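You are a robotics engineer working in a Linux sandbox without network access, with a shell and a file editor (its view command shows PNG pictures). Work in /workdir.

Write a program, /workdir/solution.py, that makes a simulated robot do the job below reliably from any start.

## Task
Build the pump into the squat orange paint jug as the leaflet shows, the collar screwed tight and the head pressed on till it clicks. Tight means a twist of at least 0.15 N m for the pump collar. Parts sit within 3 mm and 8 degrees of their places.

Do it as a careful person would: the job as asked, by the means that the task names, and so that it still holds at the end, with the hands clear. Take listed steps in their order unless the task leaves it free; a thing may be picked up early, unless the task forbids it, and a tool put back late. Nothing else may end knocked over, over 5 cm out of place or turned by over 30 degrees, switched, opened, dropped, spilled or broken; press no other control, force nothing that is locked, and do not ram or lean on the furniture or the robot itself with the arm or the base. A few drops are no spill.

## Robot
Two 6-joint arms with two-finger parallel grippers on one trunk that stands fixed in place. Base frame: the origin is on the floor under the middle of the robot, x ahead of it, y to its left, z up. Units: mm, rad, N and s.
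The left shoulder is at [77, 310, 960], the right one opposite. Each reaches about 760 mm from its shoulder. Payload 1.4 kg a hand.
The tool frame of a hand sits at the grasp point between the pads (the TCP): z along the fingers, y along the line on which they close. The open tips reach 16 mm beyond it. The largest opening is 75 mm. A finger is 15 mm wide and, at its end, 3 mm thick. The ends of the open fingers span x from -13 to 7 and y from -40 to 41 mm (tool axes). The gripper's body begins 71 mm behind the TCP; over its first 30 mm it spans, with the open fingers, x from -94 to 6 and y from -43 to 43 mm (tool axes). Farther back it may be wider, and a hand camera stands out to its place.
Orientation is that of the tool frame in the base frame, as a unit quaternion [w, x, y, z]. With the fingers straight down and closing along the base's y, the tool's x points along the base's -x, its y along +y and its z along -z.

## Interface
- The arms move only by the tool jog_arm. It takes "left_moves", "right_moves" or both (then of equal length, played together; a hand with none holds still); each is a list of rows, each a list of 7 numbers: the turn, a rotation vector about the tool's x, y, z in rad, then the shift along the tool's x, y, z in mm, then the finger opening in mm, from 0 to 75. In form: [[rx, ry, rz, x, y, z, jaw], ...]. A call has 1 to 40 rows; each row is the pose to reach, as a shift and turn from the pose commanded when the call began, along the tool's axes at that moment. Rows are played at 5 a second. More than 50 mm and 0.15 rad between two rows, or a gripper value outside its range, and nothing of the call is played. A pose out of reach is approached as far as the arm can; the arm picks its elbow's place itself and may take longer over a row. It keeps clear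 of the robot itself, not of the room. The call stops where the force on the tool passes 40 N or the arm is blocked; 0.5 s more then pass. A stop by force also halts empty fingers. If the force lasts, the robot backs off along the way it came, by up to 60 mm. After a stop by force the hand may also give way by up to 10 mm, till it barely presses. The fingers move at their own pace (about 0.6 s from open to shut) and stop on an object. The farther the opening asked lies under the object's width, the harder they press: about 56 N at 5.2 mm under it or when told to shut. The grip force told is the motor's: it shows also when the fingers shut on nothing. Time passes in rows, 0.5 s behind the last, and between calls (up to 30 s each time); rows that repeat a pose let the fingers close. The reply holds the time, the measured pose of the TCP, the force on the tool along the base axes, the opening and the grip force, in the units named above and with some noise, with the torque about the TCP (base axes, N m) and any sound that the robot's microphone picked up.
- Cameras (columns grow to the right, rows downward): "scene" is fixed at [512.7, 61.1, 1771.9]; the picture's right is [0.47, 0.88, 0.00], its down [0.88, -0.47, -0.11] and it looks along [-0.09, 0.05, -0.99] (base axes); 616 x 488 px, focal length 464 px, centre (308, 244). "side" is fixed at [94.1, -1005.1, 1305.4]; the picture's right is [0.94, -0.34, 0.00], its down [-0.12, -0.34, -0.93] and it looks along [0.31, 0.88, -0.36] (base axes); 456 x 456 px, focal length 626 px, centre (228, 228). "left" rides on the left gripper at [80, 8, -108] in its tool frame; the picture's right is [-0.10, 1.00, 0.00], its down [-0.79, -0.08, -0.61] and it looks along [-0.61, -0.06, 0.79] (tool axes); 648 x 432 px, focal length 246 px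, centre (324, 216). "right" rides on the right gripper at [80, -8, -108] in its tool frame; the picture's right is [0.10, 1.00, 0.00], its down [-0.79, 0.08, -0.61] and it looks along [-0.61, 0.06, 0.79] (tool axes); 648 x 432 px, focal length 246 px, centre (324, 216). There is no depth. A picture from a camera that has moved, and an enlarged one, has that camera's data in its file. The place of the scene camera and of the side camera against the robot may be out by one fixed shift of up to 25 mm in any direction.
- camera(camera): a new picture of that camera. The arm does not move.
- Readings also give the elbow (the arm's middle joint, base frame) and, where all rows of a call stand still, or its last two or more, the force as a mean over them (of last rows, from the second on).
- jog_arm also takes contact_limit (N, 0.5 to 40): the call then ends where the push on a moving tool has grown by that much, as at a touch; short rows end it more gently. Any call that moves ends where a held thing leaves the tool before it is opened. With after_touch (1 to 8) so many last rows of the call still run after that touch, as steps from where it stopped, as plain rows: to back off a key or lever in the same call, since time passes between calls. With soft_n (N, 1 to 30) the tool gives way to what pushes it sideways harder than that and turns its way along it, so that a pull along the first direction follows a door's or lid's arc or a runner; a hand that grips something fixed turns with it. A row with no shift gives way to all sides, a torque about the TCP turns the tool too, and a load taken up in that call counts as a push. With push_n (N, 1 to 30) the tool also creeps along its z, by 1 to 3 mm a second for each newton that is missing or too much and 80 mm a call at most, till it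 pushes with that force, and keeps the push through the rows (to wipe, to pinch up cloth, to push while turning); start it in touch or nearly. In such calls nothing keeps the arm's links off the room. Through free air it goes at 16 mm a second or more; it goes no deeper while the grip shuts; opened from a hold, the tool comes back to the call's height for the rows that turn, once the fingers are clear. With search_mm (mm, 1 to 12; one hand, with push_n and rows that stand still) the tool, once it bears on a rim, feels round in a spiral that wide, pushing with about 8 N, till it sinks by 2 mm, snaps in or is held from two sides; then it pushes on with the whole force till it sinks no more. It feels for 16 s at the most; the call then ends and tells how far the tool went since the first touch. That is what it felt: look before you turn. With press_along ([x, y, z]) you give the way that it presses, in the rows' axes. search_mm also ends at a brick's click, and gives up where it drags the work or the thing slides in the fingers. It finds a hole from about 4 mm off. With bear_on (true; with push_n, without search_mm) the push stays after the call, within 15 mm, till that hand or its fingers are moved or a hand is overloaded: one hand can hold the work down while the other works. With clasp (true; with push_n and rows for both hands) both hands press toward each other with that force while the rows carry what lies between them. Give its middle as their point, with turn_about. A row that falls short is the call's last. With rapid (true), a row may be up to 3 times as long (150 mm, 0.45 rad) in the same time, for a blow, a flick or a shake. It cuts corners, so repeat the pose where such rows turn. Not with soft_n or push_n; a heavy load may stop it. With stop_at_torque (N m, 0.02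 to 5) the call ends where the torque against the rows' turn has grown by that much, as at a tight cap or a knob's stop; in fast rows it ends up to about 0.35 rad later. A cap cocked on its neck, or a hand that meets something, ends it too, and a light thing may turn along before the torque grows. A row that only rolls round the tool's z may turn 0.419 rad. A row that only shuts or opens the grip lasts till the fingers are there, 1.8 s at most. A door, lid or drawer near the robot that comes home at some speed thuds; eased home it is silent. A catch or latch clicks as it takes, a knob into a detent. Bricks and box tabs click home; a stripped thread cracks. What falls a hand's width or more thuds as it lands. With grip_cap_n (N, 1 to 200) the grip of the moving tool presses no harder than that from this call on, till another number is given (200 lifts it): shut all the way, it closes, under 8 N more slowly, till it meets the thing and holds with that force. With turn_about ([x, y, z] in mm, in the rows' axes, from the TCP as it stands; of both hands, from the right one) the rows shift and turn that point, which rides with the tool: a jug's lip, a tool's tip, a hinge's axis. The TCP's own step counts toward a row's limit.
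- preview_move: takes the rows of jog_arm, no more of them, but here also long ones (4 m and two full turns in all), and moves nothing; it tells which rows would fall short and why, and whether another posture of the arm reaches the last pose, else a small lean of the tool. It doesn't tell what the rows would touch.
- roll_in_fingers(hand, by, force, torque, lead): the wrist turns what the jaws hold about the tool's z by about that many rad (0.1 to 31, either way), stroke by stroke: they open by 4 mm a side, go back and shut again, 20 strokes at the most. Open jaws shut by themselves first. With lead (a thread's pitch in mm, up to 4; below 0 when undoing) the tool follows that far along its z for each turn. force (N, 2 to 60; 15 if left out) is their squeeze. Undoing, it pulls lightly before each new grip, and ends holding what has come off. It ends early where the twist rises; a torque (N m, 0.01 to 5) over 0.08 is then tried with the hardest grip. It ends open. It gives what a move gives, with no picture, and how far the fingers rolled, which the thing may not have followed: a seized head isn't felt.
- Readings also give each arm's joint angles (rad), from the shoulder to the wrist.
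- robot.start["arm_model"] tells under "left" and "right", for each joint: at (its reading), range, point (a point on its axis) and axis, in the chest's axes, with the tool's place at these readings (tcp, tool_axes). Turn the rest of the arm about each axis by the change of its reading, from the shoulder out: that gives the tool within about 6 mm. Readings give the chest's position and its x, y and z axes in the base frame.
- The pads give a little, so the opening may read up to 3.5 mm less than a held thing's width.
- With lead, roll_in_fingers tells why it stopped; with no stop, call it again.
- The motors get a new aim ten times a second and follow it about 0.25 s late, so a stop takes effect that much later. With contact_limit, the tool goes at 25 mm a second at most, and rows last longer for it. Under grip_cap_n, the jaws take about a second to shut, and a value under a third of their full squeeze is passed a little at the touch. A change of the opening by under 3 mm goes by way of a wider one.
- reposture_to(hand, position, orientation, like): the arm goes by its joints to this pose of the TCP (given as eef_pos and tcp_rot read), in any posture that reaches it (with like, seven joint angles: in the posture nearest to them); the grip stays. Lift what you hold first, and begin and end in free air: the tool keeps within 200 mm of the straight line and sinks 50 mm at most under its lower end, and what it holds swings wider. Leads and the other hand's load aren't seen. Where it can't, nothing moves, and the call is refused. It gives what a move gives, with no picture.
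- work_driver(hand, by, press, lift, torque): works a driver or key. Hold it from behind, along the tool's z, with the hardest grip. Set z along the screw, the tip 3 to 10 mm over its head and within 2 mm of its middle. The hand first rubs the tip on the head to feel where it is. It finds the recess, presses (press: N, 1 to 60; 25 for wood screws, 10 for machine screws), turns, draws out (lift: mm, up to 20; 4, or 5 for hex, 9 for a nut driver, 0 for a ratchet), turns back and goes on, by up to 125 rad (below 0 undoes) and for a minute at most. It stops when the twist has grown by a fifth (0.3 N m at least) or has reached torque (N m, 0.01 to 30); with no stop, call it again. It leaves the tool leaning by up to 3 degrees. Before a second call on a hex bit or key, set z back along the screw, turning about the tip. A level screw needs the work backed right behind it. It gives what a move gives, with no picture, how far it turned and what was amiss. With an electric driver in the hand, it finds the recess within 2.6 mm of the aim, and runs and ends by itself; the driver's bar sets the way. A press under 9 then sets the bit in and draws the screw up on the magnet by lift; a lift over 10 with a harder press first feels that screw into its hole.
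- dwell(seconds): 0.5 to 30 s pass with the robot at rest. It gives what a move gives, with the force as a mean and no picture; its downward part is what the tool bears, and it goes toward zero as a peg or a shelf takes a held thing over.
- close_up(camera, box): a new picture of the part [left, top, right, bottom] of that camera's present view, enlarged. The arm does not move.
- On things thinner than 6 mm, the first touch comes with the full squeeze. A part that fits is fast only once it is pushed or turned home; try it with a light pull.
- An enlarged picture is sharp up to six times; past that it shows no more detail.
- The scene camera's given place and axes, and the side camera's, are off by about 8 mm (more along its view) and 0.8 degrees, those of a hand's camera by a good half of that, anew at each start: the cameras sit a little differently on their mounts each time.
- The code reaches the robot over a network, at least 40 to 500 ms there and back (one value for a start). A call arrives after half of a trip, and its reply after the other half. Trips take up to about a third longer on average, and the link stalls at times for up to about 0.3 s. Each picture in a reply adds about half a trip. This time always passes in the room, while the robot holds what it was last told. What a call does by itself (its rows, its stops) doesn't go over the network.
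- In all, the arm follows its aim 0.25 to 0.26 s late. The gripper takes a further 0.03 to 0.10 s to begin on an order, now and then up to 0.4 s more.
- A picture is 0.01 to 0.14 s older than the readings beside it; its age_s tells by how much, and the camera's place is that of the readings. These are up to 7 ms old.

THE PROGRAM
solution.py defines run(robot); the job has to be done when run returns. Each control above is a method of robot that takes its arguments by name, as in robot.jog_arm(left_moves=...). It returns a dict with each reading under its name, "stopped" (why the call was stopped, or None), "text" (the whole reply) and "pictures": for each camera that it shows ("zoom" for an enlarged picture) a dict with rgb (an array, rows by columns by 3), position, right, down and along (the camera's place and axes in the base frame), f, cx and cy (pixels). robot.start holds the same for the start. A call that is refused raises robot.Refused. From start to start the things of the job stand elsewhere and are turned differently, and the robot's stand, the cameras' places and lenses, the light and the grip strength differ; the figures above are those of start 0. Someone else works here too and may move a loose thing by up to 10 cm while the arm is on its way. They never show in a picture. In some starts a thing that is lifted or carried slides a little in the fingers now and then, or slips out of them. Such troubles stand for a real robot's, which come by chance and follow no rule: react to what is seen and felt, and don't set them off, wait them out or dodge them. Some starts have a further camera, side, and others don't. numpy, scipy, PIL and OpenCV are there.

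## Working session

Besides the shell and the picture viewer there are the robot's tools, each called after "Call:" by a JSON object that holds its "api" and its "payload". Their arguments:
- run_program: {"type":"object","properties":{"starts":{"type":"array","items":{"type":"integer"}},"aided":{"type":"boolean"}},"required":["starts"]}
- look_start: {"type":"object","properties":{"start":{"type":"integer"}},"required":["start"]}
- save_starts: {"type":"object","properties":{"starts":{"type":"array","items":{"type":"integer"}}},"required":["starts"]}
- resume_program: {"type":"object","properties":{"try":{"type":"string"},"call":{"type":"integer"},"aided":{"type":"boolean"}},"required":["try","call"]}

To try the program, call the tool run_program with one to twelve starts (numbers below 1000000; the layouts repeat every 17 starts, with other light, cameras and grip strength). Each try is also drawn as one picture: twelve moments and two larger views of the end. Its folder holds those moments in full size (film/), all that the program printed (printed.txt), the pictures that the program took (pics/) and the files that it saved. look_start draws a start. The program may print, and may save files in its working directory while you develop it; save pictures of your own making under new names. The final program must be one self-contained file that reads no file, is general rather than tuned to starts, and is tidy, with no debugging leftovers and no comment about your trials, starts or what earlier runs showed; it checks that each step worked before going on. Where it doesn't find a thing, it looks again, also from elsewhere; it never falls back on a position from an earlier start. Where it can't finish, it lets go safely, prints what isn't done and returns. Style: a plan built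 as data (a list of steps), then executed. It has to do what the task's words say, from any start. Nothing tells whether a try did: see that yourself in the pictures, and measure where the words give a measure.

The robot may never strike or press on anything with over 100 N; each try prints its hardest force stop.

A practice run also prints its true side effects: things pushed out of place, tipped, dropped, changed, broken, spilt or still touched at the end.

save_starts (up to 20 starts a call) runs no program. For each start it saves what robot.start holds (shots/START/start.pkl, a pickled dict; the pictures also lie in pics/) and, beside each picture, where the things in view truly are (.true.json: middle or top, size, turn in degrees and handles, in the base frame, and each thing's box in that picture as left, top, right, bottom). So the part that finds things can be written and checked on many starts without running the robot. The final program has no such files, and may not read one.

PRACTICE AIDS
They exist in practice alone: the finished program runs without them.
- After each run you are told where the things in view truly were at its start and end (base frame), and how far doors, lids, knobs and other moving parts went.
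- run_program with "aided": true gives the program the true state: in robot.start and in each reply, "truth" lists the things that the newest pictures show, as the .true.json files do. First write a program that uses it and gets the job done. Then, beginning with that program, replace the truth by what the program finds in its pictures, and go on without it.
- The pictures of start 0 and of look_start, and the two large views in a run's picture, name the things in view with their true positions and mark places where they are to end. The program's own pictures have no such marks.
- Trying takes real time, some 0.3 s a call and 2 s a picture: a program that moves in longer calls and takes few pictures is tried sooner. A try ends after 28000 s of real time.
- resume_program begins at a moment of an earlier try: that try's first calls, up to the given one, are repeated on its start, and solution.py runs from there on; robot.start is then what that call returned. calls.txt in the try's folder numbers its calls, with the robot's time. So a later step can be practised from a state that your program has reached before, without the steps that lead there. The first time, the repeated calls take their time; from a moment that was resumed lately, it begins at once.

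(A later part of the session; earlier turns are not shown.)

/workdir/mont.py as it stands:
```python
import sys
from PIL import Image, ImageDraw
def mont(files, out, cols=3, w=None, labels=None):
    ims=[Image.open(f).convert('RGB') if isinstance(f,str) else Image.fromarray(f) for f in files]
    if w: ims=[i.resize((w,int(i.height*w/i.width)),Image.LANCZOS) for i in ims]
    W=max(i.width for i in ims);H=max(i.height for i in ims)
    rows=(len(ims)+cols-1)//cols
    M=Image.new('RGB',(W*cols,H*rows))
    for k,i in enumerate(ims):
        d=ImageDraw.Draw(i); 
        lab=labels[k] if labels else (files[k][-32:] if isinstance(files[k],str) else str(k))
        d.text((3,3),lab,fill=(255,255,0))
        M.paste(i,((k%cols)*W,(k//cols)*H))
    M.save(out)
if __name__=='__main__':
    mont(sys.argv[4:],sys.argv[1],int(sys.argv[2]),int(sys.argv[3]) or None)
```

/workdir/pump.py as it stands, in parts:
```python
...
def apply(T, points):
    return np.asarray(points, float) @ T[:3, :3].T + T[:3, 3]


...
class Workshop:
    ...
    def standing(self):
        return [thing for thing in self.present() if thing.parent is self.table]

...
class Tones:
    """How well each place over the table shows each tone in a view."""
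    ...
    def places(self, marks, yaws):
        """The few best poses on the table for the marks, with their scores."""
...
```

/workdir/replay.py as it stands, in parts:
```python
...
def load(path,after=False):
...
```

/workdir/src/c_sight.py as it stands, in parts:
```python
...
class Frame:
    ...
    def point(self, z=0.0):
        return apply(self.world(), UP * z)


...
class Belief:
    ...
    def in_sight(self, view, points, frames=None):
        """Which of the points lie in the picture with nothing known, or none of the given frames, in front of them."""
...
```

Call:
{"api": "run_program", "payload": {"starts": [4040,4046,4050,4051,4052,4053,4054,4055,4056,4057,4058,4059]}}

```text
start 4040: the program ran to its end; ended at 436 s after 185 calls; force stops 0; side effects: pump ball is still touched; picture: runs/045_start4040/film.png
truly, at the start (base frame, mm): squat paint jug middle [555.0, -72.0, 807.0], turned -98.0 degrees; pump barrel middle [520.0, 140.0, 820.0], turned -73.0 degrees; valve ball middle [489.0, 53.0, 761.0], turned -163.0 degrees; pump spring middle [541.0, 68.0, 769.0], turned -163.0 degrees; pump piston middle [467.0, 124.0, 787.0], turned -163.0 degrees; dose ring middle [393.0, -197.0, 746.0], turned -145.0 degrees; pump collar middle [414.0, -104.0, 756.0], turned -53.0 degrees; pump head middle [519.0, -212.0, 776.0], turned -25.0 degrees; drying board middle [506.0, 99.0, 787.0], turned -73.0 degrees; peg block middle [522.0, -206.0, 758.0], turned -115.0 degrees
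truly, at the end (base frame, mm): squat paint jug middle [555.0, -73.0, 807.0], turned -98.0 degrees; pump barrel middle [556.0, -73.0, 820.0], turned -91.0 degrees; valve ball middle [299.0, -409.0, 972.0], turned -165.0 degrees; pump spring middle [489.0, 43.0, 761.0], turned -32.0 degrees; pump piston middle [425.0, 46.0, 787.0], turned -124.0 degrees; dose ring middle [393.0, -197.0, 746.0], turned -145.0 degrees; pump collar middle [414.0, -104.0, 756.0], turned -53.0 degrees; pump head middle [519.0, -212.0, 776.0], turned -25.0 degrees; peg block middle [522.0, -206.0, 758.0], turned -115.0 degrees
INJECT pinch
TROUBLE call 81 pic 55 Lost('it has lost the ball')
TROUBLE call 105 pic 82 Lost('it has lost the ball')
TROUBLE call 123 pic 102 Lost('it has lost the ball and the barrel')
TROUBLE call 133 pic 118 Lost('it has lost the ball')
GAVE UP at put the ball into the barrel Lost('it has lost the barrel')
TROUBLE call 154 pic 147 Lost('it has lost the ball')
TROUBLE call 159 pic 157 Lost('it has lost the ball')
TROUBLE call 170 pic 173 Lost('it has lost the ball')
TROUBLE call 176 pic 179 Lost('it has lost the ball')
withdrew None

start 4046: the program ran to its end; ended at 272 s after 129 calls; force stops 0; side effects: none; picture: runs/045_start4046/film.png
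truly, at the start (base frame, mm): squat paint jug middle [612.0, -81.0, 807.0], turned -88.0 degrees; pump barrel middle [500.0, 181.0, 820.0], turned -96.0 degrees; valve ball middle [437.0, 113.0, 761.0], turned 174.0 degrees; pump spring middle [492.0, 107.0, 769.0], turned 174.0 degrees; pump piston middle [445.0, 187.0, 787.0], turned 174.0 degrees; dose ring middle [508.0, -175.0, 746.0], turned -169.0 degrees; pump collar middle [442.0, -209.0, 756.0], turned -73.0 degrees; pump head middle [531.0, -267.0, 776.0], turned -4.0 degrees; peg block middle [531.0, -260.0, 758.0], turned -94.0 degrees; drying board middle [471.0, 149.0, 787.0], turned -96.0 degrees
truly, at the end (base frame, mm): squat paint jug middle [612.0, -81.0, 807.0], turned -88.0 degrees; pump barrel middle [613.0, -81.0, 820.0], turned -120.0 degrees; valve ball middle [476.0, 153.0, 759.0], turned 102.0 degrees; pump spring middle [484.0, 99.0, 769.0], turned 174.0 degrees; pump piston middle [437.0, 179.0, 787.0], turned 175.0 degrees; dose ring middle [508.0, -175.0, 746.0], turned -169.0 degrees; pump collar middle [442.0, -209.0, 756.0], turned -73.0 degrees; pump head middle [531.0, -267.0, 776.0], turned -4.0 degrees; peg block middle [531.0, -260.0, 758.0], turned -94.0 degrees; drying board middle [463.0, 141.0, 787.0], turned -96.0 degrees
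INJECT pinch
TROUBLE call 66 pic 26 Trouble('the ball does not come free')
TROUBLE call 82 pic 45 Lost('it has lost the ball')
TROUBLE call 89 pic 55 Lost('it has lost the ball')
TROUBLE call 105 pic 66 Lost('it has lost the ball')
GAVE UP at put the ball into the barrel Lost('it has lost the ball')
withdrew None

start 4050: the program ran to its end; ended at 897 s after 385 calls; force stops 0; side effects: none; picture: runs/045_start4050/film.png
truly, at the start (base frame, mm): squat paint jug middle [595.0, -62.0, 807.0], turned -150.0 degrees; pump barrel middle [581.0, 141.0, 820.0], turned -127.0 degrees; valve ball middle [492.0, 114.0, 761.0], turned 143.0 degrees; pump spring middle [536.0, 81.0, 769.0], turned 143.0 degrees; pump piston middle [538.0, 174.0, 787.0], turned 143.0 degrees; dose ring middle [301.0, -88.0, 746.0], turned 142.0 degrees; pump collar middle [372.0, -30.0, 756.0], turned -159.0 degrees; pump head middle [405.0, -137.0, 776.0], turned -28.0 degrees; peg block middle [408.0, -131.0, 758.0], turned -118.0 degrees; drying board middle [540.0, 128.0, 787.0], turned -127.0 degrees
truly, at the end (base frame, mm): squat paint jug middle [591.0, -58.0, 807.0], turned -165.0 degrees; pump barrel middle [592.0, -57.0, 820.0], turned -158.0 degrees; valve ball middle [592.0, -57.0, 821.0], turned 110.0 degrees; pump spring middle [592.0, -57.0, 848.0], turned 110.0 degrees; pump piston middle [592.0, -58.0, 900.0], turned 33.0 degrees; dose ring middle [592.0, -57.0, 900.0], turned 72.0 degrees; pump collar middle [591.0, -58.0, 877.0], turned -25.0 degrees; pump head middle [585.0, -32.0, 936.0], turned -165.0 degrees; peg block middle [409.0, -131.0, 758.0], turned -118.0 degrees; drying board middle [539.0, 129.0, 787.0], turned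 -126.0 degrees
finished: calls 385 t 896.6 real 1519

start 4051: the program ran to its end; ended at 894 s after 353 calls; force stops 0; side effects: none; picture: runs/045_start4051/film.png
truly, at the start (base frame, mm): squat paint jug middle [555.0, -93.0, 807.0], turned -116.0 degrees; pump barrel middle [507.0, 103.0, 820.0], turned -93.0 degrees; valve ball middle [448.0, 32.0, 761.0], turned 177.0 degrees; pump spring middle [503.0, 29.0, 769.0], turned 177.0 degrees; pump piston middle [452.0, 107.0, 787.0], turned 177.0 degrees; dose ring middle [427.0, -298.0, 746.0], turned -175.0 degrees; pump collar middle [437.0, -189.0, 756.0], turned -74.0 degrees; pump head middle [570.0, -241.0, 776.0], turned -18.0 degrees; drying board middle [480.0, 70.0, 787.0], turned -93.0 degrees; peg block middle [572.0, -235.0, 758.0], turned -108.0 degrees
truly, at the end (base frame, mm): squat paint jug middle [552.0, -92.0, 807.0], turned -130.0 degrees; pump barrel middle [552.0, -93.0, 820.0], turned -131.0 degrees; valve ball middle [552.0, -93.0, 821.0], turned 154.0 degrees; pump spring middle [553.0, -92.0, 848.0], turned 142.0 degrees; pump piston middle [552.0, -92.0, 900.0], turned 76.0 degrees; dose ring middle [552.0, -92.0, 900.0], turned -156.0 degrees; pump collar middle [552.0, -92.0, 877.0], turned 82.0 degrees; pump head middle [532.0, -75.0, 937.0], turned -130.0 degrees; peg block middle [570.0, -235.0, 758.0], turned -107.0 degrees; drying board middle [479.0, 69.0, 787.0], turned -92.0 degrees
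finished: calls 353 t 894.0 real 1510

start 4052: the program ran to its end; ended at 904 s after 378 calls; force stops 0; side effects: none; picture: runs/045_start4052/film.png
truly, at the start (base frame, mm): squat paint jug middle [599.0, -41.0, 807.0], turned -85.0 degrees; pump barrel middle [482.0, 173.0, 820.0], turned -93.0 degrees; valve ball middle [423.0, 101.0, 761.0], turned 177.0 degrees; pump spring middle [478.0, 98.0, 769.0], turned 177.0 degrees; pump piston middle [427.0, 176.0, 787.0], turned 177.0 degrees; dose ring middle [394.0, -185.0, 746.0], turned -156.0 degrees; pump collar middle [465.0, -59.0, 756.0], turned -100.0 degrees; pump head middle [577.0, -189.0, 776.0], turned -2.0 degrees
truly, at the end (base frame, mm): squat paint jug middle [596.0, -37.0, 807.0], turned -100.0 degrees; pump barrel middle [596.0, -38.0, 820.0], turned -125.0 degrees; pump spring middle [596.0, -38.0, 848.0], turned 143.0 degrees; pump piston middle [596.0, -37.0, 900.0], turned 133.0 degrees; dose ring middle [596.0, -37.0, 900.0], turned -109.0 degrees; pump collar middle [596.0, -37.0, 877.0], turned 54.0 degrees; pump head middle [569.0, -33.0, 936.0], turned -99.0 degrees; drying board middle [456.0, 141.0, 787.0], turned -92.0 degrees; peg block middle [576.0, -182.0, 758.0], turned -91.0 degrees
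finished: calls 378 t 903.9 real 1453

start 4053: the program ran to its end; ended at 807 s after 349 calls; force stops 0; side effects: none; picture: runs/045_start4053/film.png
truly, at the start (base frame, mm): squat paint jug middle [556.0, -31.0, 807.0], turned -69.0 degrees; pump barrel middle [542.0, 193.0, 820.0], turned -74.0 degrees; valve ball middle [509.0, 106.0, 761.0], turned -164.0 degrees; pump spring middle [562.0, 121.0, 769.0], turned -164.0 degrees; pump piston middle [489.0, 178.0, 787.0], turned -164.0 degrees; dose ring middle [455.0, -281.0, 746.0], turned -176.0 degrees; pump collar middle [476.0, -218.0, 756.0], turned -109.0 degrees; pump head middle [569.0, -271.0, 776.0], turned 5.0 degrees; drying board middle [527.0, 152.0, 787.0], turned -74.0 degrees; peg block middle [569.0, -264.0, 758.0], turned -85.0 degrees
truly, at the end (base frame, mm): squat paint jug middle [554.0, -26.0, 807.0], turned -84.0 degrees; pump barrel middle [554.0, -26.0, 820.0], turned -106.0 degrees; valve ball middle [554.0, -26.0, 821.0], turned 119.0 degrees; pump spring middle [554.0, -27.0, 848.0], turned 134.0 degrees; pump piston middle [555.0, -27.0, 900.0], turned 136.0 degrees; dose ring middle [555.0, -27.0, 900.0], turned -147.0 degrees; pump collar middle [554.0, -26.0, 877.0], turned 64.0 degrees; pump head middle [528.0, -30.0, 936.0], turned -83.0 degrees; peg block middle [568.0, -264.0, 758.0], turned -85.0 degrees; drying board middle [526.0, 153.0, 787.0], turned -73.0 degrees
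TROUBLE call 333 pic 125 Lost('it has lost the head')
finished: calls 349 t 807.0 real 1319

start 4054: the program ran to its end; ended at 864 s after 372 calls; force stops 0; side effects: none; picture: runs/045_start4054/film.png
truly, at the start (base frame, mm): squat paint jug middle [538.0, -79.0, 807.0], turned -73.0 degrees; pump barrel middle [578.0, 125.0, 820.0], turned -114.0 degrees; valve ball middle [497.0, 80.0, 761.0], turned 156.0 degrees; pump spring middle [547.0, 57.0, 769.0], turned 156.0 degrees; pump piston middle [528.0, 148.0, 787.0], turned 156.0 degrees; dose ring middle [389.0, -267.0, 746.0], turned 167.0 degrees; pump collar middle [405.0, -188.0, 756.0], turned -80.0 degrees; pump head middle [521.0, -277.0, 776.0], turned 6.0 degrees; peg block middle [521.0, -270.0, 758.0], turned -84.0 degrees; drying board middle [541.0, 104.0, 787.0], turned -114.0 degrees
truly, at the end (base frame, mm): squat paint jug middle [536.0, -77.0, 807.0], turned -81.0 degrees; pump barrel middle [536.0, -77.0, 820.0], turned -149.0 degrees; valve ball middle [536.0, -77.0, 821.0], turned 154.0 degrees; pump spring middle [536.0, -77.0, 848.0], turned 144.0 degrees; pump piston middle [536.0, -77.0, 900.0], turned 100.0 degrees; dose ring middle [536.0, -77.0, 900.0], turned 147.0 degrees; pump collar middle [536.0, -77.0, 877.0], turned 103.0 degrees; pump head middle [510.0, -81.0, 937.0], turned -81.0 degrees; peg block middle [520.0, -270.0, 758.0], turned -84.0 degrees; drying board middle [540.0, 105.0, 787.0], turned -114.0 degrees
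finished: calls 372 t 864.2 real 1424

start 4055: the program ran to its end; ended at 823 s after 355 calls; force stops 0; side effects: none; picture: runs/045_start4055/film.png
truly, at the start (base frame, mm): squat paint jug middle [555.0, -52.0, 807.0], turned -105.0 degrees; pump barrel middle [532.0, 157.0, 820.0], turned -111.0 degrees; valve ball middle [454.0, 106.0, 761.0], turned 159.0 degrees; pump spring middle [506.0, 87.0, 769.0], turned 159.0 degrees; pump piston middle [481.0, 176.0, 787.0], turned 159.0 degrees; dose ring middle [440.0, -313.0, 746.0], turned 143.0 degrees; pump collar middle [432.0, -140.0, 756.0], turned -95.0 degrees; pump head middle [580.0, -219.0, 776.0], turned -15.0 degrees; peg block middle [582.0, -212.0, 758.0], turned -105.0 degrees; drying board middle [497.0, 133.0, 787.0], turned -111.0 degrees
truly, at the end (base frame, mm): squat paint jug middle [555.0, -49.0, 807.0], turned -114.0 degrees; pump barrel middle [556.0, -50.0, 820.0], turned -140.0 degrees; valve ball middle [556.0, -50.0, 821.0], turned 149.0 degrees; pump spring middle [556.0, -51.0, 848.0], turned 137.0 degrees; pump piston middle [556.0, -49.0, 900.0], turned 81.0 degrees; dose ring middle [556.0, -49.0, 900.0], turned 173.0 degrees; pump collar middle [555.0, -49.0, 877.0], turned 77.0 degrees; pump head middle [531.0, -38.0, 936.0], turned -114.0 degrees; drying board middle [495.0, 134.0, 787.0], turned -110.0 degrees; peg block middle [582.0, -213.0, 758.0], turned -106.0 degrees
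finished: calls 355 t 822.4 real 1388

start 4056: the program ran to its end; ended at 777 s after 346 calls; force stops 0; side effects: none; picture: runs/045_start4056/film.png
truly, at the start (base frame, mm): squat paint jug middle [530.0, -43.0, 807.0], turned -74.0 degrees; pump barrel middle [557.0, 209.0, 820.0], turned -86.0 degrees; valve ball middle [507.0, 131.0, 761.0], turned -176.0 degrees; pump spring middle [562.0, 135.0, 769.0], turned -176.0 degrees; pump piston middle [502.0, 205.0, 787.0], turned -176.0 degrees; dose ring middle [475.0, -275.0, 746.0], turned 158.0 degrees; pump collar middle [410.0, -108.0, 756.0], turned -101.0 degrees; pump head middle [555.0, -235.0, 776.0], turned -17.0 degrees; drying board middle [534.0, 173.0, 787.0], turned -86.0 degrees; peg block middle [556.0, -229.0, 758.0], turned -107.0 degrees
truly, at the end (base frame, mm): squat paint jug middle [527.0, -42.0, 807.0], turned -79.0 degrees; pump barrel middle [527.0, -42.0, 820.0], turned -128.0 degrees; valve ball middle [527.0, -42.0, 821.0], turned 113.0 degrees; pump spring middle [528.0, -42.0, 848.0], turned 133.0 degrees; pump piston middle [528.0, -42.0, 900.0], turned 133.0 degrees; dose ring middle [527.0, -42.0, 900.0], turned 168.0 degrees; pump collar middle [527.0, -42.0, 877.0], turned 64.0 degrees; pump head middle [501.0, -47.0, 936.0], turned -79.0 degrees; peg block middle [557.0, -229.0, 758.0], turned -108.0 degrees; drying board middle [533.0, 173.0, 787.0], turned -85.0 degrees
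TROUBLE call 264 pic 107 Lost('it has lost the ring')
finished: calls 346 t 777.1 real 1337

start 4057: the program ran to its end; ended at 811 s after 403 calls; force stops 0; side effects: none; picture: runs/045_start4057/film.png
truly, at the start (base frame, mm): squat paint jug middle [555.0, -72.0, 807.0], turned -98.0 degrees; pump barrel middle [520.0, 140.0, 820.0], turned -73.0 degrees; valve ball middle [489.0, 53.0, 761.0], turned -163.0 degrees; pump spring middle [541.0, 68.0, 769.0], turned -163.0 degrees; pump piston middle [467.0, 124.0, 787.0], turned -163.0 degrees; dose ring middle [393.0, -197.0, 746.0], turned -145.0 degrees; pump collar middle [414.0, -104.0, 756.0], turned -53.0 degrees; pump head middle [519.0, -212.0, 776.0], turned -25.0 degrees; drying board middle [506.0, 99.0, 787.0], turned -73.0 degrees; peg block middle [522.0, -206.0, 758.0], turned -115.0 degrees
truly, at the end (base frame, mm): squat paint jug middle [554.0, -70.0, 807.0], turned -104.0 degrees; pump barrel middle [554.0, -70.0, 820.0], turned -100.0 degrees; valve ball middle [554.0, -70.0, 821.0], turned 19.0 degrees; pump spring middle [555.0, -71.0, 848.0], turned 178.0 degrees; pump piston middle [554.0, -70.0, 900.0], turned 128.0 degrees; dose ring middle [554.0, -70.0, 900.0], turned -105.0 degrees; pump collar middle [554.0, -70.0, 877.0], turned 117.0 degrees; pump head middle [528.0, -64.0, 936.0], turned -104.0 degrees; peg block middle [522.0, -206.0, 758.0], turned -115.0 degrees; drying board middle [505.0, 99.0, 787.0], turned -74.0 degrees
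finished: calls 403 t 810.7 real 1503

start 4058: the program ran to its end; ended at 817 s after 407 calls; force stops 0; side effects: none; picture: runs/045_start4058/film.png
truly, at the start (base frame, mm): squat paint jug middle [567.0, -79.0, 807.0], turned -56.0 degrees; pump barrel middle [486.0, 187.0, 820.0], turned -85.0 degrees; valve ball middle [438.0, 107.0, 761.0], turned -175.0 degrees; pump spring middle [492.0, 112.0, 769.0], turned -175.0 degrees; pump piston middle [431.0, 182.0, 787.0], turned -175.0 degrees; dose ring middle [487.0, -311.0, 746.0], turned -147.0 degrees; pump collar middle [434.0, -174.0, 756.0], turned -127.0 degrees; pump head middle [573.0, -231.0, 776.0], turned 14.0 degrees; drying board middle [464.0, 150.0, 787.0], turned -85.0 degrees
truly, at the end (base frame, mm): squat paint jug middle [564.0, -75.0, 807.0], turned -67.0 degrees; pump barrel middle [564.0, -76.0, 820.0], turned -156.0 degrees; valve ball middle [564.0, -76.0, 821.0], turned 123.0 degrees; pump spring middle [565.0, -75.0, 848.0], turned 120.0 degrees; pump piston middle [564.0, -76.0, 900.0], turned 105.0 degrees; dose ring middle [564.0, -76.0, 900.0], turned -126.0 degrees; pump collar middle [564.0, -75.0, 877.0], turned -71.0 degrees; pump head middle [539.0, -86.0, 937.0], turned -67.0 degrees; drying board middle [463.0, 150.0, 787.0], turned -84.0 degrees; peg block middle [571.0, -225.0, 758.0], turned -75.0 degrees
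finished: calls 407 t 817.1 real 1504

start 4059: the program ran to its end; ended at 788 s after 386 calls; force stops 0; side effects: none; picture: runs/045_start4059/film.png
truly, at the start (base frame, mm): squat paint jug middle [575.0, -28.0, 807.0], turned -98.0 degrees; pump barrel middle [498.0, 205.0, 820.0], turned -68.0 degrees; valve ball middle [474.0, 115.0, 761.0], turned -158.0 degrees; pump spring middle [525.0, 135.0, 769.0], turned -158.0 degrees; pump piston middle [447.0, 184.0, 787.0], turned -158.0 degrees; dose ring middle [381.0, -277.0, 746.0], turned 177.0 degrees; pump collar middle [452.0, -71.0, 756.0], turned -125.0 degrees; pump head middle [526.0, -218.0, 776.0], turned -34.0 degrees; peg block middle [530.0, -212.0, 758.0], turned -124.0 degrees
truly, at the end (base frame, mm): squat paint jug middle [572.0, -25.0, 807.0], turned -111.0 degrees; pump barrel middle [573.0, -25.0, 820.0], turned -104.0 degrees; valve ball middle [573.0, -25.0, 821.0], turned 176.0 degrees; pump spring middle [573.0, -26.0, 848.0], turned 134.0 degrees; pump piston middle [572.0, -25.0, 900.0], turned 90.0 degrees; dose ring middle [573.0, -25.0, 900.0], turned -117.0 degrees; pump collar middle [572.0, -25.0, 877.0], turned 32.0 degrees; pump head middle [547.0, -15.0, 936.0], turned -110.0 degrees; drying board middle [487.0, 163.0, 787.0], turned -68.0 degrees; peg block middle [530.0, -212.0, 758.0], turned -124.0 degrees
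finished: calls 386 t 788.0 real 1374
```

```bash
cd /workdir; grep -n -A16 "GRIP ball" runs/045_start4040/dev.log | cut -c1-190 | head -24; echo; grep -n -A22 "GRIP ball" runs/045_start4046/dev.log | cut -c1-190 | head -24
```

```text
70:GRIP ball right lean 45 yaw 38
71-  #57 drive l 40 asked [-247.7  456.5   59.8] err [ 1.7  1.9 -1. ] F [1.2 1.2 1.5] w 40.7 q3 2.1
72-  #58 drive r 19 asked [   4.7  198.1 -122.7] err [0.6 0.6 2.5] F [-2.1 -2.3  0. ] w 43.9 q3 1.6
73-p025 #59 right f245 0.7s dtool [-3.6  3.7 -5.2] jug:118/0.93 barrel:27/0.99 ball:16/0.87 spring:49/0.96 piston:72/0.96 board:321/0.97 rightF:68/1.00 rightF:71/0.97
74-  #60 drive r 8 asked [  4.4  -1.  -28.3] err [0.9 3.3 4.3] F [-1.5  0.2  0.9] w 28.1 q3 1.6
75-  #61 settle r True calls 2 from [-4.3  1.  28.4] left [-1.1 -0.7  0.2] tol 2.0 2.5
76-p026 #62 right f698 0.8s dtool [0.1 1.4 0.2] ball:42/0.97 spring:179/0.91 piston:122/0.91 board:454/0.88 rightF:105/0.92 rightF:119/0.92
77-  #63 drive r 6 asked [  1.   -0.7 -15.1] err [0.2 0.8 1.9] F [-1.7 -0.3  1.1] w 28.1 q3 1.6
78-  #63 settle r True calls 1 from [-1.   0.7 15.1] left [0.2 0.8 2. ] tol 1.5 2.5
79-p027 #64 right f869 0.8s dtool [ 0.1 -0.4  0.4] ball:53/0.94 spring:164/0.88 piston:60/0.89 board:386/0.91 rightF:145/0.90 rightF:162/0.89
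80-  #66 settle r True calls 2 from [0.4 0.4 7.2] left [-0.4 -0.3  0.5] tol 1.0 1.0
81-  #67 jaws r 0 -> 13.2 F [-0.7  0.   0.1] grip 14.4
82-  #68 bear r 10 push 0 asked [ 0.  0. 40.] err [-5.1 -4.6 -9.9] F [ 2.6  1.8 -3.2] T10 [ 0.2 -0.1 -0.3] w 13.2
83-p028 #69 right f768 0.9s dtool [-5.9 -4.  -2.8] held [-1.1  0.1 -0.9  0.   0.  -0. ] ball:46/0.99 spring:148/0.64 piston:161/0.59 board:406/0.43 rightF:138/0.97 rightF:124/0.97
84-p029 #69 right f768 0.9s dtool [-3.2 -2.3 -5.6] held [-1.   0.1 -1.   0.  -0.  -0. ] ball:46/0.99 spring:122/0.69 piston:157/0.78 board:327/0.45 rightF:138/0.97 rightF:124/0.97
85-p030 #69 right f768 1.0s dtool [ 2.8  1.  -1. ] held [-1.   0.1 -1.   0.  -0.  -0. ] ball:46/0.99 spring:128/0.74 piston:175/0.78 board:320/0.50 rightF:138/0.97 rightF:124/0.97
86-  #70 drive r 21 asked [  77.  -117.5  132.2] err [-0.8 -0.5 -0.9] F [0.4 0.2 0.7] w 12.8 q3 1.5

68:GRIP ball right lean 50 yaw 46
69-  #47 drive l 35 asked [-304.2  467.7   58. ] err [-2.1 -2.4 -0.2] F [1.6 0.8 1.2] w 40.7 q3 2.1
70-  #48 drive r 19 asked [-100.   262.8 -125.6] err [-1.2  1.4  1.3] F [-1.7 -1.2  0.8] w 43.9 q3 1.7
71-p023 #49 right f245 0.7s dtool [-2.6 -0.7 -5. ] ball:16/0.94 spring:48/0.89 piston:34/0.96 board:318/0.97 rightF:71/0.99 rightF:74/0.98
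72-  #50 drive r 8 asked [  4.9   1.  -27.1] err [-2.6  0.4  1.5] F [-2.7 -1.3  1.5] w 28.2 q3 1.7
73-  #51 settle r True calls 2 from [-4.8 -1.  27.2] left [-0.4 -0.3 -0. ] tol 2.0 2.5
74-p024 #52 right f649 0.7s dtool [-1.7  1.6 -0.2] ball:41/0.95 spring:232/0.89 piston:73/0.89 board:531/0.84 rightF:104/0.73 rightF:119/0.93
75-  #53 drive r 5 asked [  2.1  -1.3 -14.7] err [-0.9 -0.2 -0.1] F [-1.1 -0.3  1.4] w 28.2 q3 1.7
76-  #53 settle r True calls 1 from [-2.1  1.4 14.7] left [-0.9 -0.2 -0.1] tol 1.5 2.5
77-p025 #54 right f835 0.7s dtool [1.  0.6 0.3] ball:53/0.95 spring:246/0.87 piston:50/0.94 board:399/0.79 rightF:153/0.73 rightF:170/0.90
78-  #61 settle r True calls 7 from [0.1 0.2 4.8] left [0.2 0.3 1. ] tol 1.0 1.0
79-  #62 jaws r 0 -> 13.3 F [ 0.7 -0.2  0.8] grip 14.6
80-  #63 bear r 10 push 0 asked [ 0.  0. 40.] err [ -3.4  -4.3 -12.1] F [ 0.1  0.2 -4.3] T10 [ 0.2 -0.6 -0.1] w 13.3
81-  #64 bear r 9 push 0 asked [  0.    0.  -27.9] err [-3.5 -3.7 -0.4] F [-2.4 -1.6  4.7] T10 [-1.2  0.9 -0.2] w 13.3
82-  #65 jaws r 28 -> 28.1 F [ 0.1 -0.2  0.4] grip 0.0
83-  #66 drive r 9 asked [-0.  -0.  35.5] err [ 1.3  1.2 -0.8] F [ 0.1  0.1 -1.3] w 28.1 q3 1.7
84-TROUBLE call 66 pic 26 Trouble('the ball does not come free')
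85-p026 #67 scene f509 0.3s dtool jug:33/0.99 barrel:55/0.92 spring:6/0.98 piston:34/0.92 collar:60/0.93 ring:34/0.93 head:41/0.95 board:114/0.93 block:53/0.99
86-p027 #68 scene f1842 0.6s dtool jug:122/0.97 barrel:171/0.90 ring:41/0.94 board:19/0.96
87-SPOT jug scene True [610.6 -72.3 739.2] yaw -0 None
88-p028 #69 scene f509 0.3s dtool jug:33/0.99 barrel:55/0.92 piston:33/0.92 collar:60/0.94 ring:34/0.93 head:41/0.94 board:114/0.93 block:53/0.99
89-p029 #70 scene f3048 0.7s dtool collar:323/0.94 ring:129/0.95 head:95/0.98 block:234/0.95
90-SPOT collar scene True [ 440.6 -202.2  739.2] yaw -0 None
--
```

```bash
cd /workdir; python3 grips.py 045 2>&1 | head -3; grep -n -B16 -A14 "TROUBLE" runs/045_start4053/dev.log | cut -c1-200
```

```text
382-p118 #320 right f245 0.6s dtool [-0.7 -0.2  0.9] piston:11/0.95 collar:45/0.96 ring:37/0.99 head:145/0.97 board:149/0.99 rightF:71/1.00 rightF:72/0.98
383-  #321 drive r 8 asked [ -0.3   1.5 -29.9] err [-0.1 -0.2  4. ] F [2.5 1.1 0.4] w 47.1 q3 1.2
384-  #323 settle r True calls 3 from [ 0.4 -1.6 29.9] left [ 0.9 -0.1 -0.2] tol 2.0 2.5
385-p119 #324 right f663 0.5s dtool [-0.2 -0.4  0.5] piston:35/0.98 collar:17/0.97 ring:116/0.97 head:399/0.89 board:67/0.99 rightF:104/0.97 rightF:122/0.93
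386-  #325 drive r 5 asked [ -0.7   0.6 -14.7] err [0.3 0.9 2. ] F [ 0.3 -0.1  1.2] w 47.1 q3 1.2
387-  #325 settle r True calls 1 from [ 0.8 -0.6 14.7] left [0.3 0.9 2. ] tol 1.5 2.5
388-p120 #326 right f842 0.5s dtool [ 0.5 -0.3  0. ] piston:29/1.00 ring:17/1.00 head:523/0.89 rightF:136/0.93 rightF:149/0.94
389-  #328 settle r True calls 2 from [0.8 0.6 7. ] left [ 0.  -0.3  0.3] tol 1.0 1.0
390-  #329 jaws r 0 -> 30.9 F [-0.5 -0.2 -0.2] grip 55.1
391-  #330 bear r 13 push 1 asked [-1.7  3.1  0. ] err [-0.1  0.6  0.2] F [-1.7 -1.2  0. ] T10 [0.3 0.4 0.6] w 30.9
392-  #331 jaws r 46.6 -> 46.5 F [-1.   0.1  0.7] grip 0.1
393-  #332 drive r 9 asked [-0.  -0.  34.9] err [ 0.6 -0.9  1.5] F [-1.  -0.2 -0.6] w 46.5 q3 1.1
394-p121 #333 left f1473 0.5s dtool [-3.2 -5.  -7.4] jug:25/0.63 piston:6/1.00 collar:95/0.21 ring:20/0.18 head:51/0.31 leftF:118/0.82
395-p122 #333 left f1473 0.4s dtool [-4.3 -4.4 -8.7] jug:25/0.64 collar:95/0.21 ring:27/0.23 head:54/0.25 leftF:118/0.82
396-p123 #333 left f1473 0.4s dtool [-3.3 -1.9 -5.6] jug:25/0.63 piston:6/1.00 collar:107/0.26 ring:15/0.39 head:55/0.28 leftF:118/0.82
397-p124 #333 left f1473 0.6s dtool [ 2.2 -0.3  4.3] jug:25/0.36 piston:25/0.31 collar:133/0.36 ring:66/0.43 head:83/0.50 block:8/0.26 leftF:118/0.84
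398:TROUBLE call 333 pic 125 Lost('it has lost the head')
399-p125 #334 scene f608 0.3s dtool jug:13/1.03 board:136/0.89 block:75/1.00
400-SPOT jug scene False [566.8 -37.1 737.5] yaw 0 None
401-p126 #335 left f245 0.6s dtool [ 2.  -3.5  0.3] jug:36/0.97 board:151/0.95 block:32/0.91 leftF:69/0.98 leftF:65/0.98
402-SPOT jug left False [568.6 -36.3 737.6] yaw 0 None
403-p127 #336 right f245 0.5s dtool [1.3 2.  2.8] piston:12/1.01 collar:82/0.94 ring:46/0.98 head:157/0.97 board:130/0.99 rightF:71/0.99 rightF:71/0.98
404-SPOT jug right False [567.  -37.1 737.4] yaw 0 None
405-  #337 drive r 27 asked [-258.9 -360.5   -6.6] err [-0.4  1.9  1. ] F [ 2.8 -0.5  0.3] w 46.5 q3 2.1
406-p128 #338 scene f608 0.3s dtool jug:26/1.00 collar:48/0.94 ring:8/0.95 head:59/0.96 board:192/0.93 block:75/1.00
407-SPOT jug scene False [567.9 -37.  737.4] yaw 0 None
408-p129 #339 left f245 0.3s dtool [ 0.1 -0.2 -0.2] jug:36/0.96 board:151/0.95 block:32/0.87 leftF:69/0.98 leftF:65/0.99
409-SPOT jug left False [568.8 -37.2 737.4] yaw 0 None
410-p130 #340 right f245 0.5s dtool [ 0.1 -0.3 -1. ] jug:42/0.95 collar:6/0.82 board:112/0.95 block:57/1.00 rightF:71/0.99 rightF:71/0.98
411-SPOT jug right False [568.3 -35.3 737.2] yaw 0 None
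412-  #341 drive l 19 asked [  30.  -243.9   35.3] err [2.3 3.  2.5] F [1.  0.1 0.6] w 74.4 q3 2.0
```

```bash
cd /workdir; grep -n -A40 "TROUBLE" runs/045_start4053/dev.log | tail -27 | cut -c1-200; R=runs/045_start4053; python3 mont.py v/m.png 3 520 $R/p121.jpg $R/p124.jpg $R/p126.jpg $R/p128.jpg $R/p130.jpg $R/p131.jpg
```

```text
405-  #337 drive r 27 asked [-258.9 -360.5   -6.6] err [-0.4  1.9  1. ] F [ 2.8 -0.5  0.3] w 46.5 q3 2.1
406-p128 #338 scene f608 0.3s dtool jug:26/1.00 collar:48/0.94 ring:8/0.95 head:59/0.96 board:192/0.93 block:75/1.00
407-SPOT jug scene False [567.9 -37.  737.4] yaw 0 None
408-p129 #339 left f245 0.3s dtool [ 0.1 -0.2 -0.2] jug:36/0.96 board:151/0.95 block:32/0.87 leftF:69/0.98 leftF:65/0.99
409-SPOT jug left False [568.8 -37.2 737.4] yaw 0 None
410-p130 #340 right f245 0.5s dtool [ 0.1 -0.3 -1. ] jug:42/0.95 collar:6/0.82 board:112/0.95 block:57/1.00 rightF:71/0.99 rightF:71/0.98
411-SPOT jug right False [568.3 -35.3 737.2] yaw 0 None
412-  #341 drive l 19 asked [  30.  -243.9   35.3] err [2.3 3.  2.5] F [1.  0.1 0.6] w 74.4 q3 2.0
413-  #342 drive r 19 asked [ 29.9 249.   30. ] err [ 0.2 -2.3  2.2] F [ 0.5  0.  -1.6] w 46.5 q3 2.0
414-p131 #343 scene f608 0.2s dtool jug:26/1.00 collar:48/0.94 ring:8/0.94 head:59/0.95 board:192/0.93 block:75/1.00
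415-SPOT jug scene False [568.2 -36.2 737.3] yaw 0 None
416-p132 #344 left f245 0.4s dtool [-1.   7.2  1.9] jug:47/0.94 collar:40/0.88 ring:6/0.85 head:9/0.98 board:196/0.93 block:49/0.96 leftF:69/0.98 leftF:65/0.99
417-SPOT jug left False [568.4 -36.8 737.4] yaw 0 None
418-p133 #345 right f245 0.4s dtool [-0.6 -1.2  0.2] jug:49/0.96 collar:50/0.94 ring:22/0.88 head:52/0.92 board:167/0.98 block:66/0.99 rightF:71/0.96 rightF:71/0.98
419-p134 #346 right f643 0.5s dtool [-1.8 -1.1 -0.4] jug:131/0.96 collar:128/0.96 ring:6/0.99 board:350/0.99 block:76/0.98 rightF:18/0.93
420-SPOT jug right True [568.2 -36.4 737.6] yaw 0 None
421-p135 #347 left f1233 0.6s dtool [-0.6 -0.  -0.2] jug:207/0.85 collar:134/0.95 board:37/1.01 leftF:8/0.69
422-LABEL -85.6 sd 0.27 None
423-STATE head world [568.7 -37.1 921. ] in jug [ -0.2  -0.7 183.3] tilt 0.3 yaw -85 truth None None None None jug None None
424-SAVED 10 at call 347
425-DONE 10 call 347 t 791.5 real 1311
426-===== 11 take the hands clear
427-  #348 drive l 19 asked [-31.3 238.9 -34.5] err [-1.7 -1.9 -4. ] F [-0.5 -1.3  0. ] w 74.4 q3 2.1
428-  #349 drive r 19 asked [ -28.9 -247.2  -32.5] err [-1.1  0.2 -4.3] F [0.3 0.6 0.5] w 46.5 q3 2.1
429-SAVED 11 at call 349
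430-DONE 11 call 349 t 807.0 real 1319
431-finished: calls 349 t 807.0 real 1319
```

View /workdir/v/m.png

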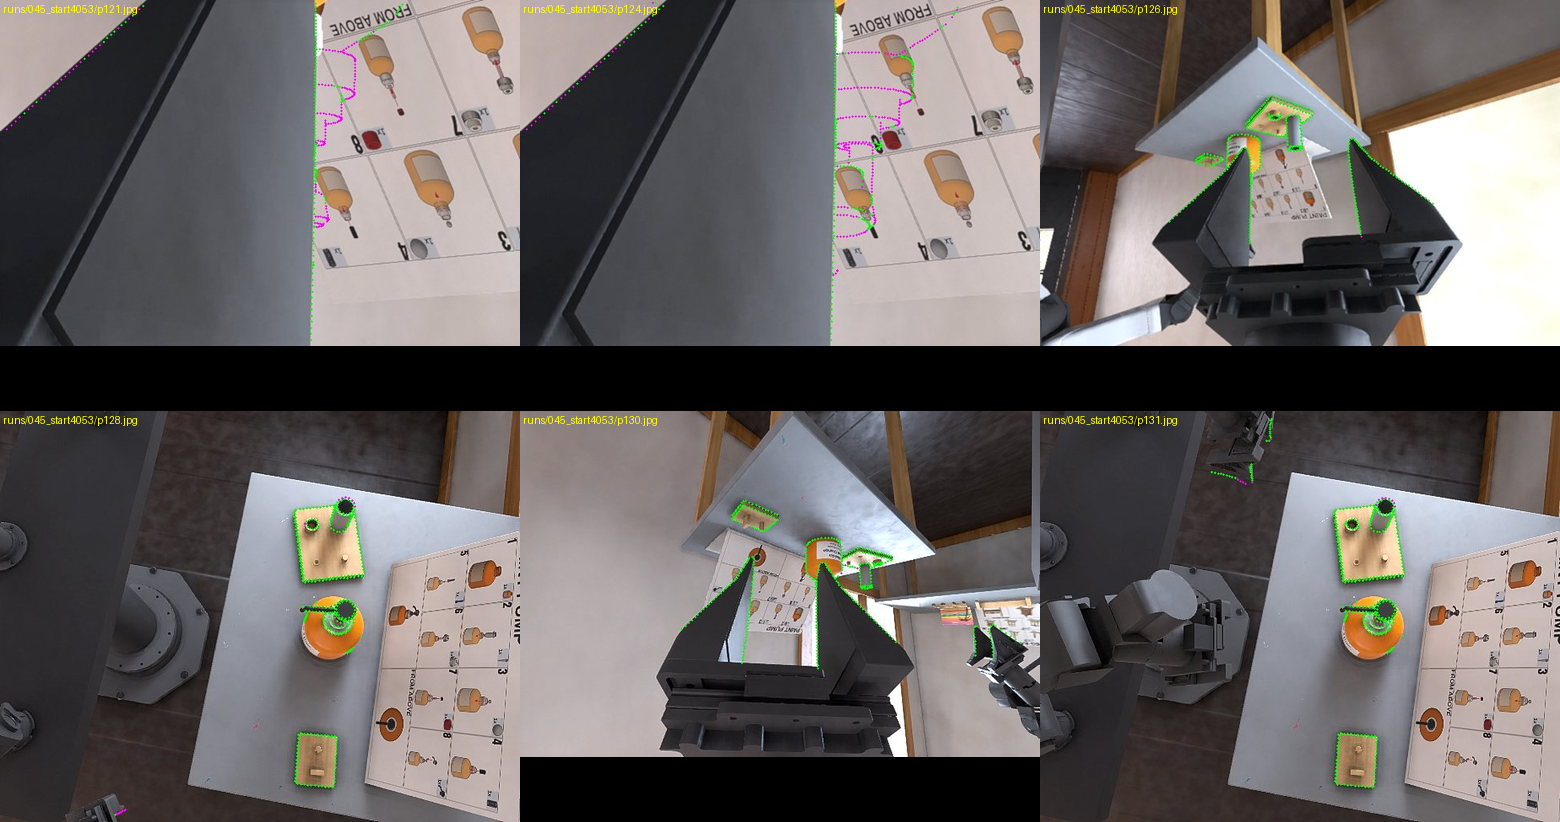

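```bash
cd /workdir; cat replay.py
```

```text
from dev import *
from mont import mont
import glob
class Dummy:
    Refused=Exception
    def __init__(s,n): s.start=pickle.load(open('/workdir/shots/%d/start.pkl'%(n%17),'rb'))
_J=None
def load(path,after=False):
    global _J
    d=pickle.load(open(path,'rb'))
    if _J is None: _J=Job(Dummy(0))
    J=_J; fr=J.belief.frames; st,cov=d['after' if after else 'copy']
    J.belief.restore(([(T,None if p is None else fr[p],sh,r or (T,np.array([.6,.6,.2,.5,.5,0]),None)) for (T,p,sh),r in zip(st,d.get('rests',[None]*len(st)))],cov))
    for a in J.arms:
        a.held=next((t for t in J.things.values() if t.parent is a.tool),None)
    cam=next(f for f in fr if f.name==d['cam'])
    v=View(cam,dict(rgb=cv2.imdecode(d['jpg'],1),f=d['f'],cx=d['centre'][0]+.5,cy=d['centre'][1]+.5))
    return J,v,d
def rep_str(rep): return ' '.join('%s:%d/%.2f'%(k.name.replace(' finger','F'),n,sh) for k,(n,sh) in rep.items() if n>5)
def section(v,frame,rr,z0,z1,k=10):
    W=frame.world(); e=apply(inv(W),v.camera.point()); side=unit(np.cross(UP,e))
    R,Z=np.meshgrid(np.arange(-rr,rr,1/k),np.arange(z1,z0,-1/k)); P=apply(W,R[...,None]*side+Z[...,None]*UP)
    px=v.project(P)[0].astype(np.float32); im=np.clip(cv2.remap(v.rgb,px[...,0],px[...,1],cv2.INTER_CUBIC)*1.2,0,255).astype(np.uint8)
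    for z in range(int(np.ceil(z0)),int(z1)+1):
        y=int(round((z1-z)*k)); cv2.line(im,(0,y),(14 if z%5==0 else 5,y),(255,0,0),1)
        if z%10==0: cv2.putText(im,str(z),(16,y+4),0,.4,(255,0,0))
    for s in frame.solids:
        if isinstance(s,Lathe) and np.allclose(s.T,np.eye(4)):
            for r,z in s.rz:
                for sg in(1,-1): cv2.circle(im,(int(round((rr+sg*r)*k)),int(round((z1-z)*k))),2,(0,255,0),-1)
    return im
```

```bash
cd /workdir; cat > t36.py <<'E'
from replay import *
import re
def scores(J,v,thing,kids):
    marks=list(MARKS[thing.name])
    if kids:
        for c in J.things.values():
            if c.parent is thing and c.shown and c.name in MARKS: marks.append((MARKS[c.name][0][0],apply(c.T,MARKS[c.name][0][1])))
    t=Tones(v,J.table.point()[2]); others=[o for o in J.standing() if o is not thing]
    return [(round(float(s),2),int(np.linalg.norm(T[:2,3]-thing.point()[:2])),bool(J.belief.in_sight(v,J.table.point(12)+[T[:3,3]],others)[0])) for s,T in t.places(marks,[0])[:2]]
for p in (125,126,127,128,129,130,131,132,133):
    J,v,d=load('runs/045_start4053/p%03d.pkl'%p,True)
    print(p,d['cam'],'with',scores(J,v,J.jug,1),'without',scores(J,v,J.jug,0))
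E
python3 t36.py
```

```text
125 scene with [(0.2, 90, True), (0.19, 82, True)] without [(0.46, 7, True), (0.41, 37, True)]
126 left with [(0.22, 66, True), (0.21, 104, True)] without [(0.5, 62, True), (0.44, 179, True)]
127 right with [(0.15, 4, False), (0.13, 162, True)] without [(0.18, 209, True), (0.17, 196, True)]
128 scene with [(0.29, 1, True), (0.18, 82, True)] without [(0.66, 2, True), (0.48, 28, True)]
129 left with [(0.22, 67, True), (0.22, 105, True)] without [(0.51, 56, True), (0.45, 176, True)]
130 right with [(0.22, 103, True), (0.21, 64, True)] without [(0.57, 107, True), (0.53, 56, True)]
131 scene with [(0.3, 2, True), (0.18, 83, True)] without [(0.66, 2, True), (0.48, 29, True)]
132 left with [(0.33, 25, True), (0.27, 55, True)] without [(0.69, 33, True), (0.65, 67, True)]
133 right with [(0.45, 21, True), (0.31, 57, True)] without [(0.64, 61, True), (0.61, 32, True)]
```

```bash
cd /workdir; python3 - <<'E'
import re,glob,numpy as np,collections
res=collections.defaultdict(list)
for f in sorted(glob.glob('runs/03[4-9]*/dev.log')+glob.glob('runs/04*/dev.log')):
    L=open(f).read().splitlines(); part=None
    for i,l in enumerate(L[:-3]):
        if l.startswith('GRIP'): part=l.split()[1]
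        if l.startswith('STROKE'): part=None
        if part and re.search(r'jaws \w 0 ->',l) and ('drive' in L[i+1] or 'bear' in L[i+1]) and L[i+2].startswith('p'):
            k=i+2
            call=L[k].split()[1]
            best=(0,0)
            while L[k].startswith('p') and L[k].split()[1]==call:
                m=re.search(r' %s:(\d+)/([\d.]+)'%('block' if part=='head' else 'board'),L[k])
                if m: best=max(best,(float(m.group(2)),int(m.group(1))))
                k+=1
            e=np.array(re.search(r'err \[([^\]]*)\]',L[i+1]).group(1).split(),float)
            if best[1]>=30 and part not in('ring','collar'): res[part].append((best,e[2],f[5:-8]))
            part=None
for k,v in res.items():
    v.sort(); print(k,len(v),v[:4])
E
```

```text
ball 93 [((0.47, 385), np.float64(-18.9), '043_start4044'), ((0.5, 320), np.float64(-9.9), '045_start4040'), ((0.87, 336), np.float64(-3.2), '034_start2003'), ((0.88, 326), np.float64(-3.2), '042_start4027')]
spring 91 [((0.93, 296), np.float64(-3.1), '039_start4023'), ((0.93, 331), np.float64(-3.1), '038_start4016'), ((0.94, 312), np.float64(-5.8), '034_start2000'), ((0.94, 312), np.float64(-1.5), '034_start2010')]
piston 82 [((0.86, 246), np.float64(2.0), '039_start4021'), ((0.91, 203), np.float64(1.2), '043_start4042'), ((0.91, 220), np.float64(-2.2), '038_start4020'), ((0.91, 222), np.float64(-1.2), '040_start4037')]
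head 6 [((0.45, 45), np.float64(-3.4), '040_start4034'), ((0.47, 32), np.float64(-2.7), '045_start4053'), ((0.68, 44), np.float64(-3.5), '045_start4051'), ((0.69, 31), np.float64(-4.4), '039_start4024')]
```

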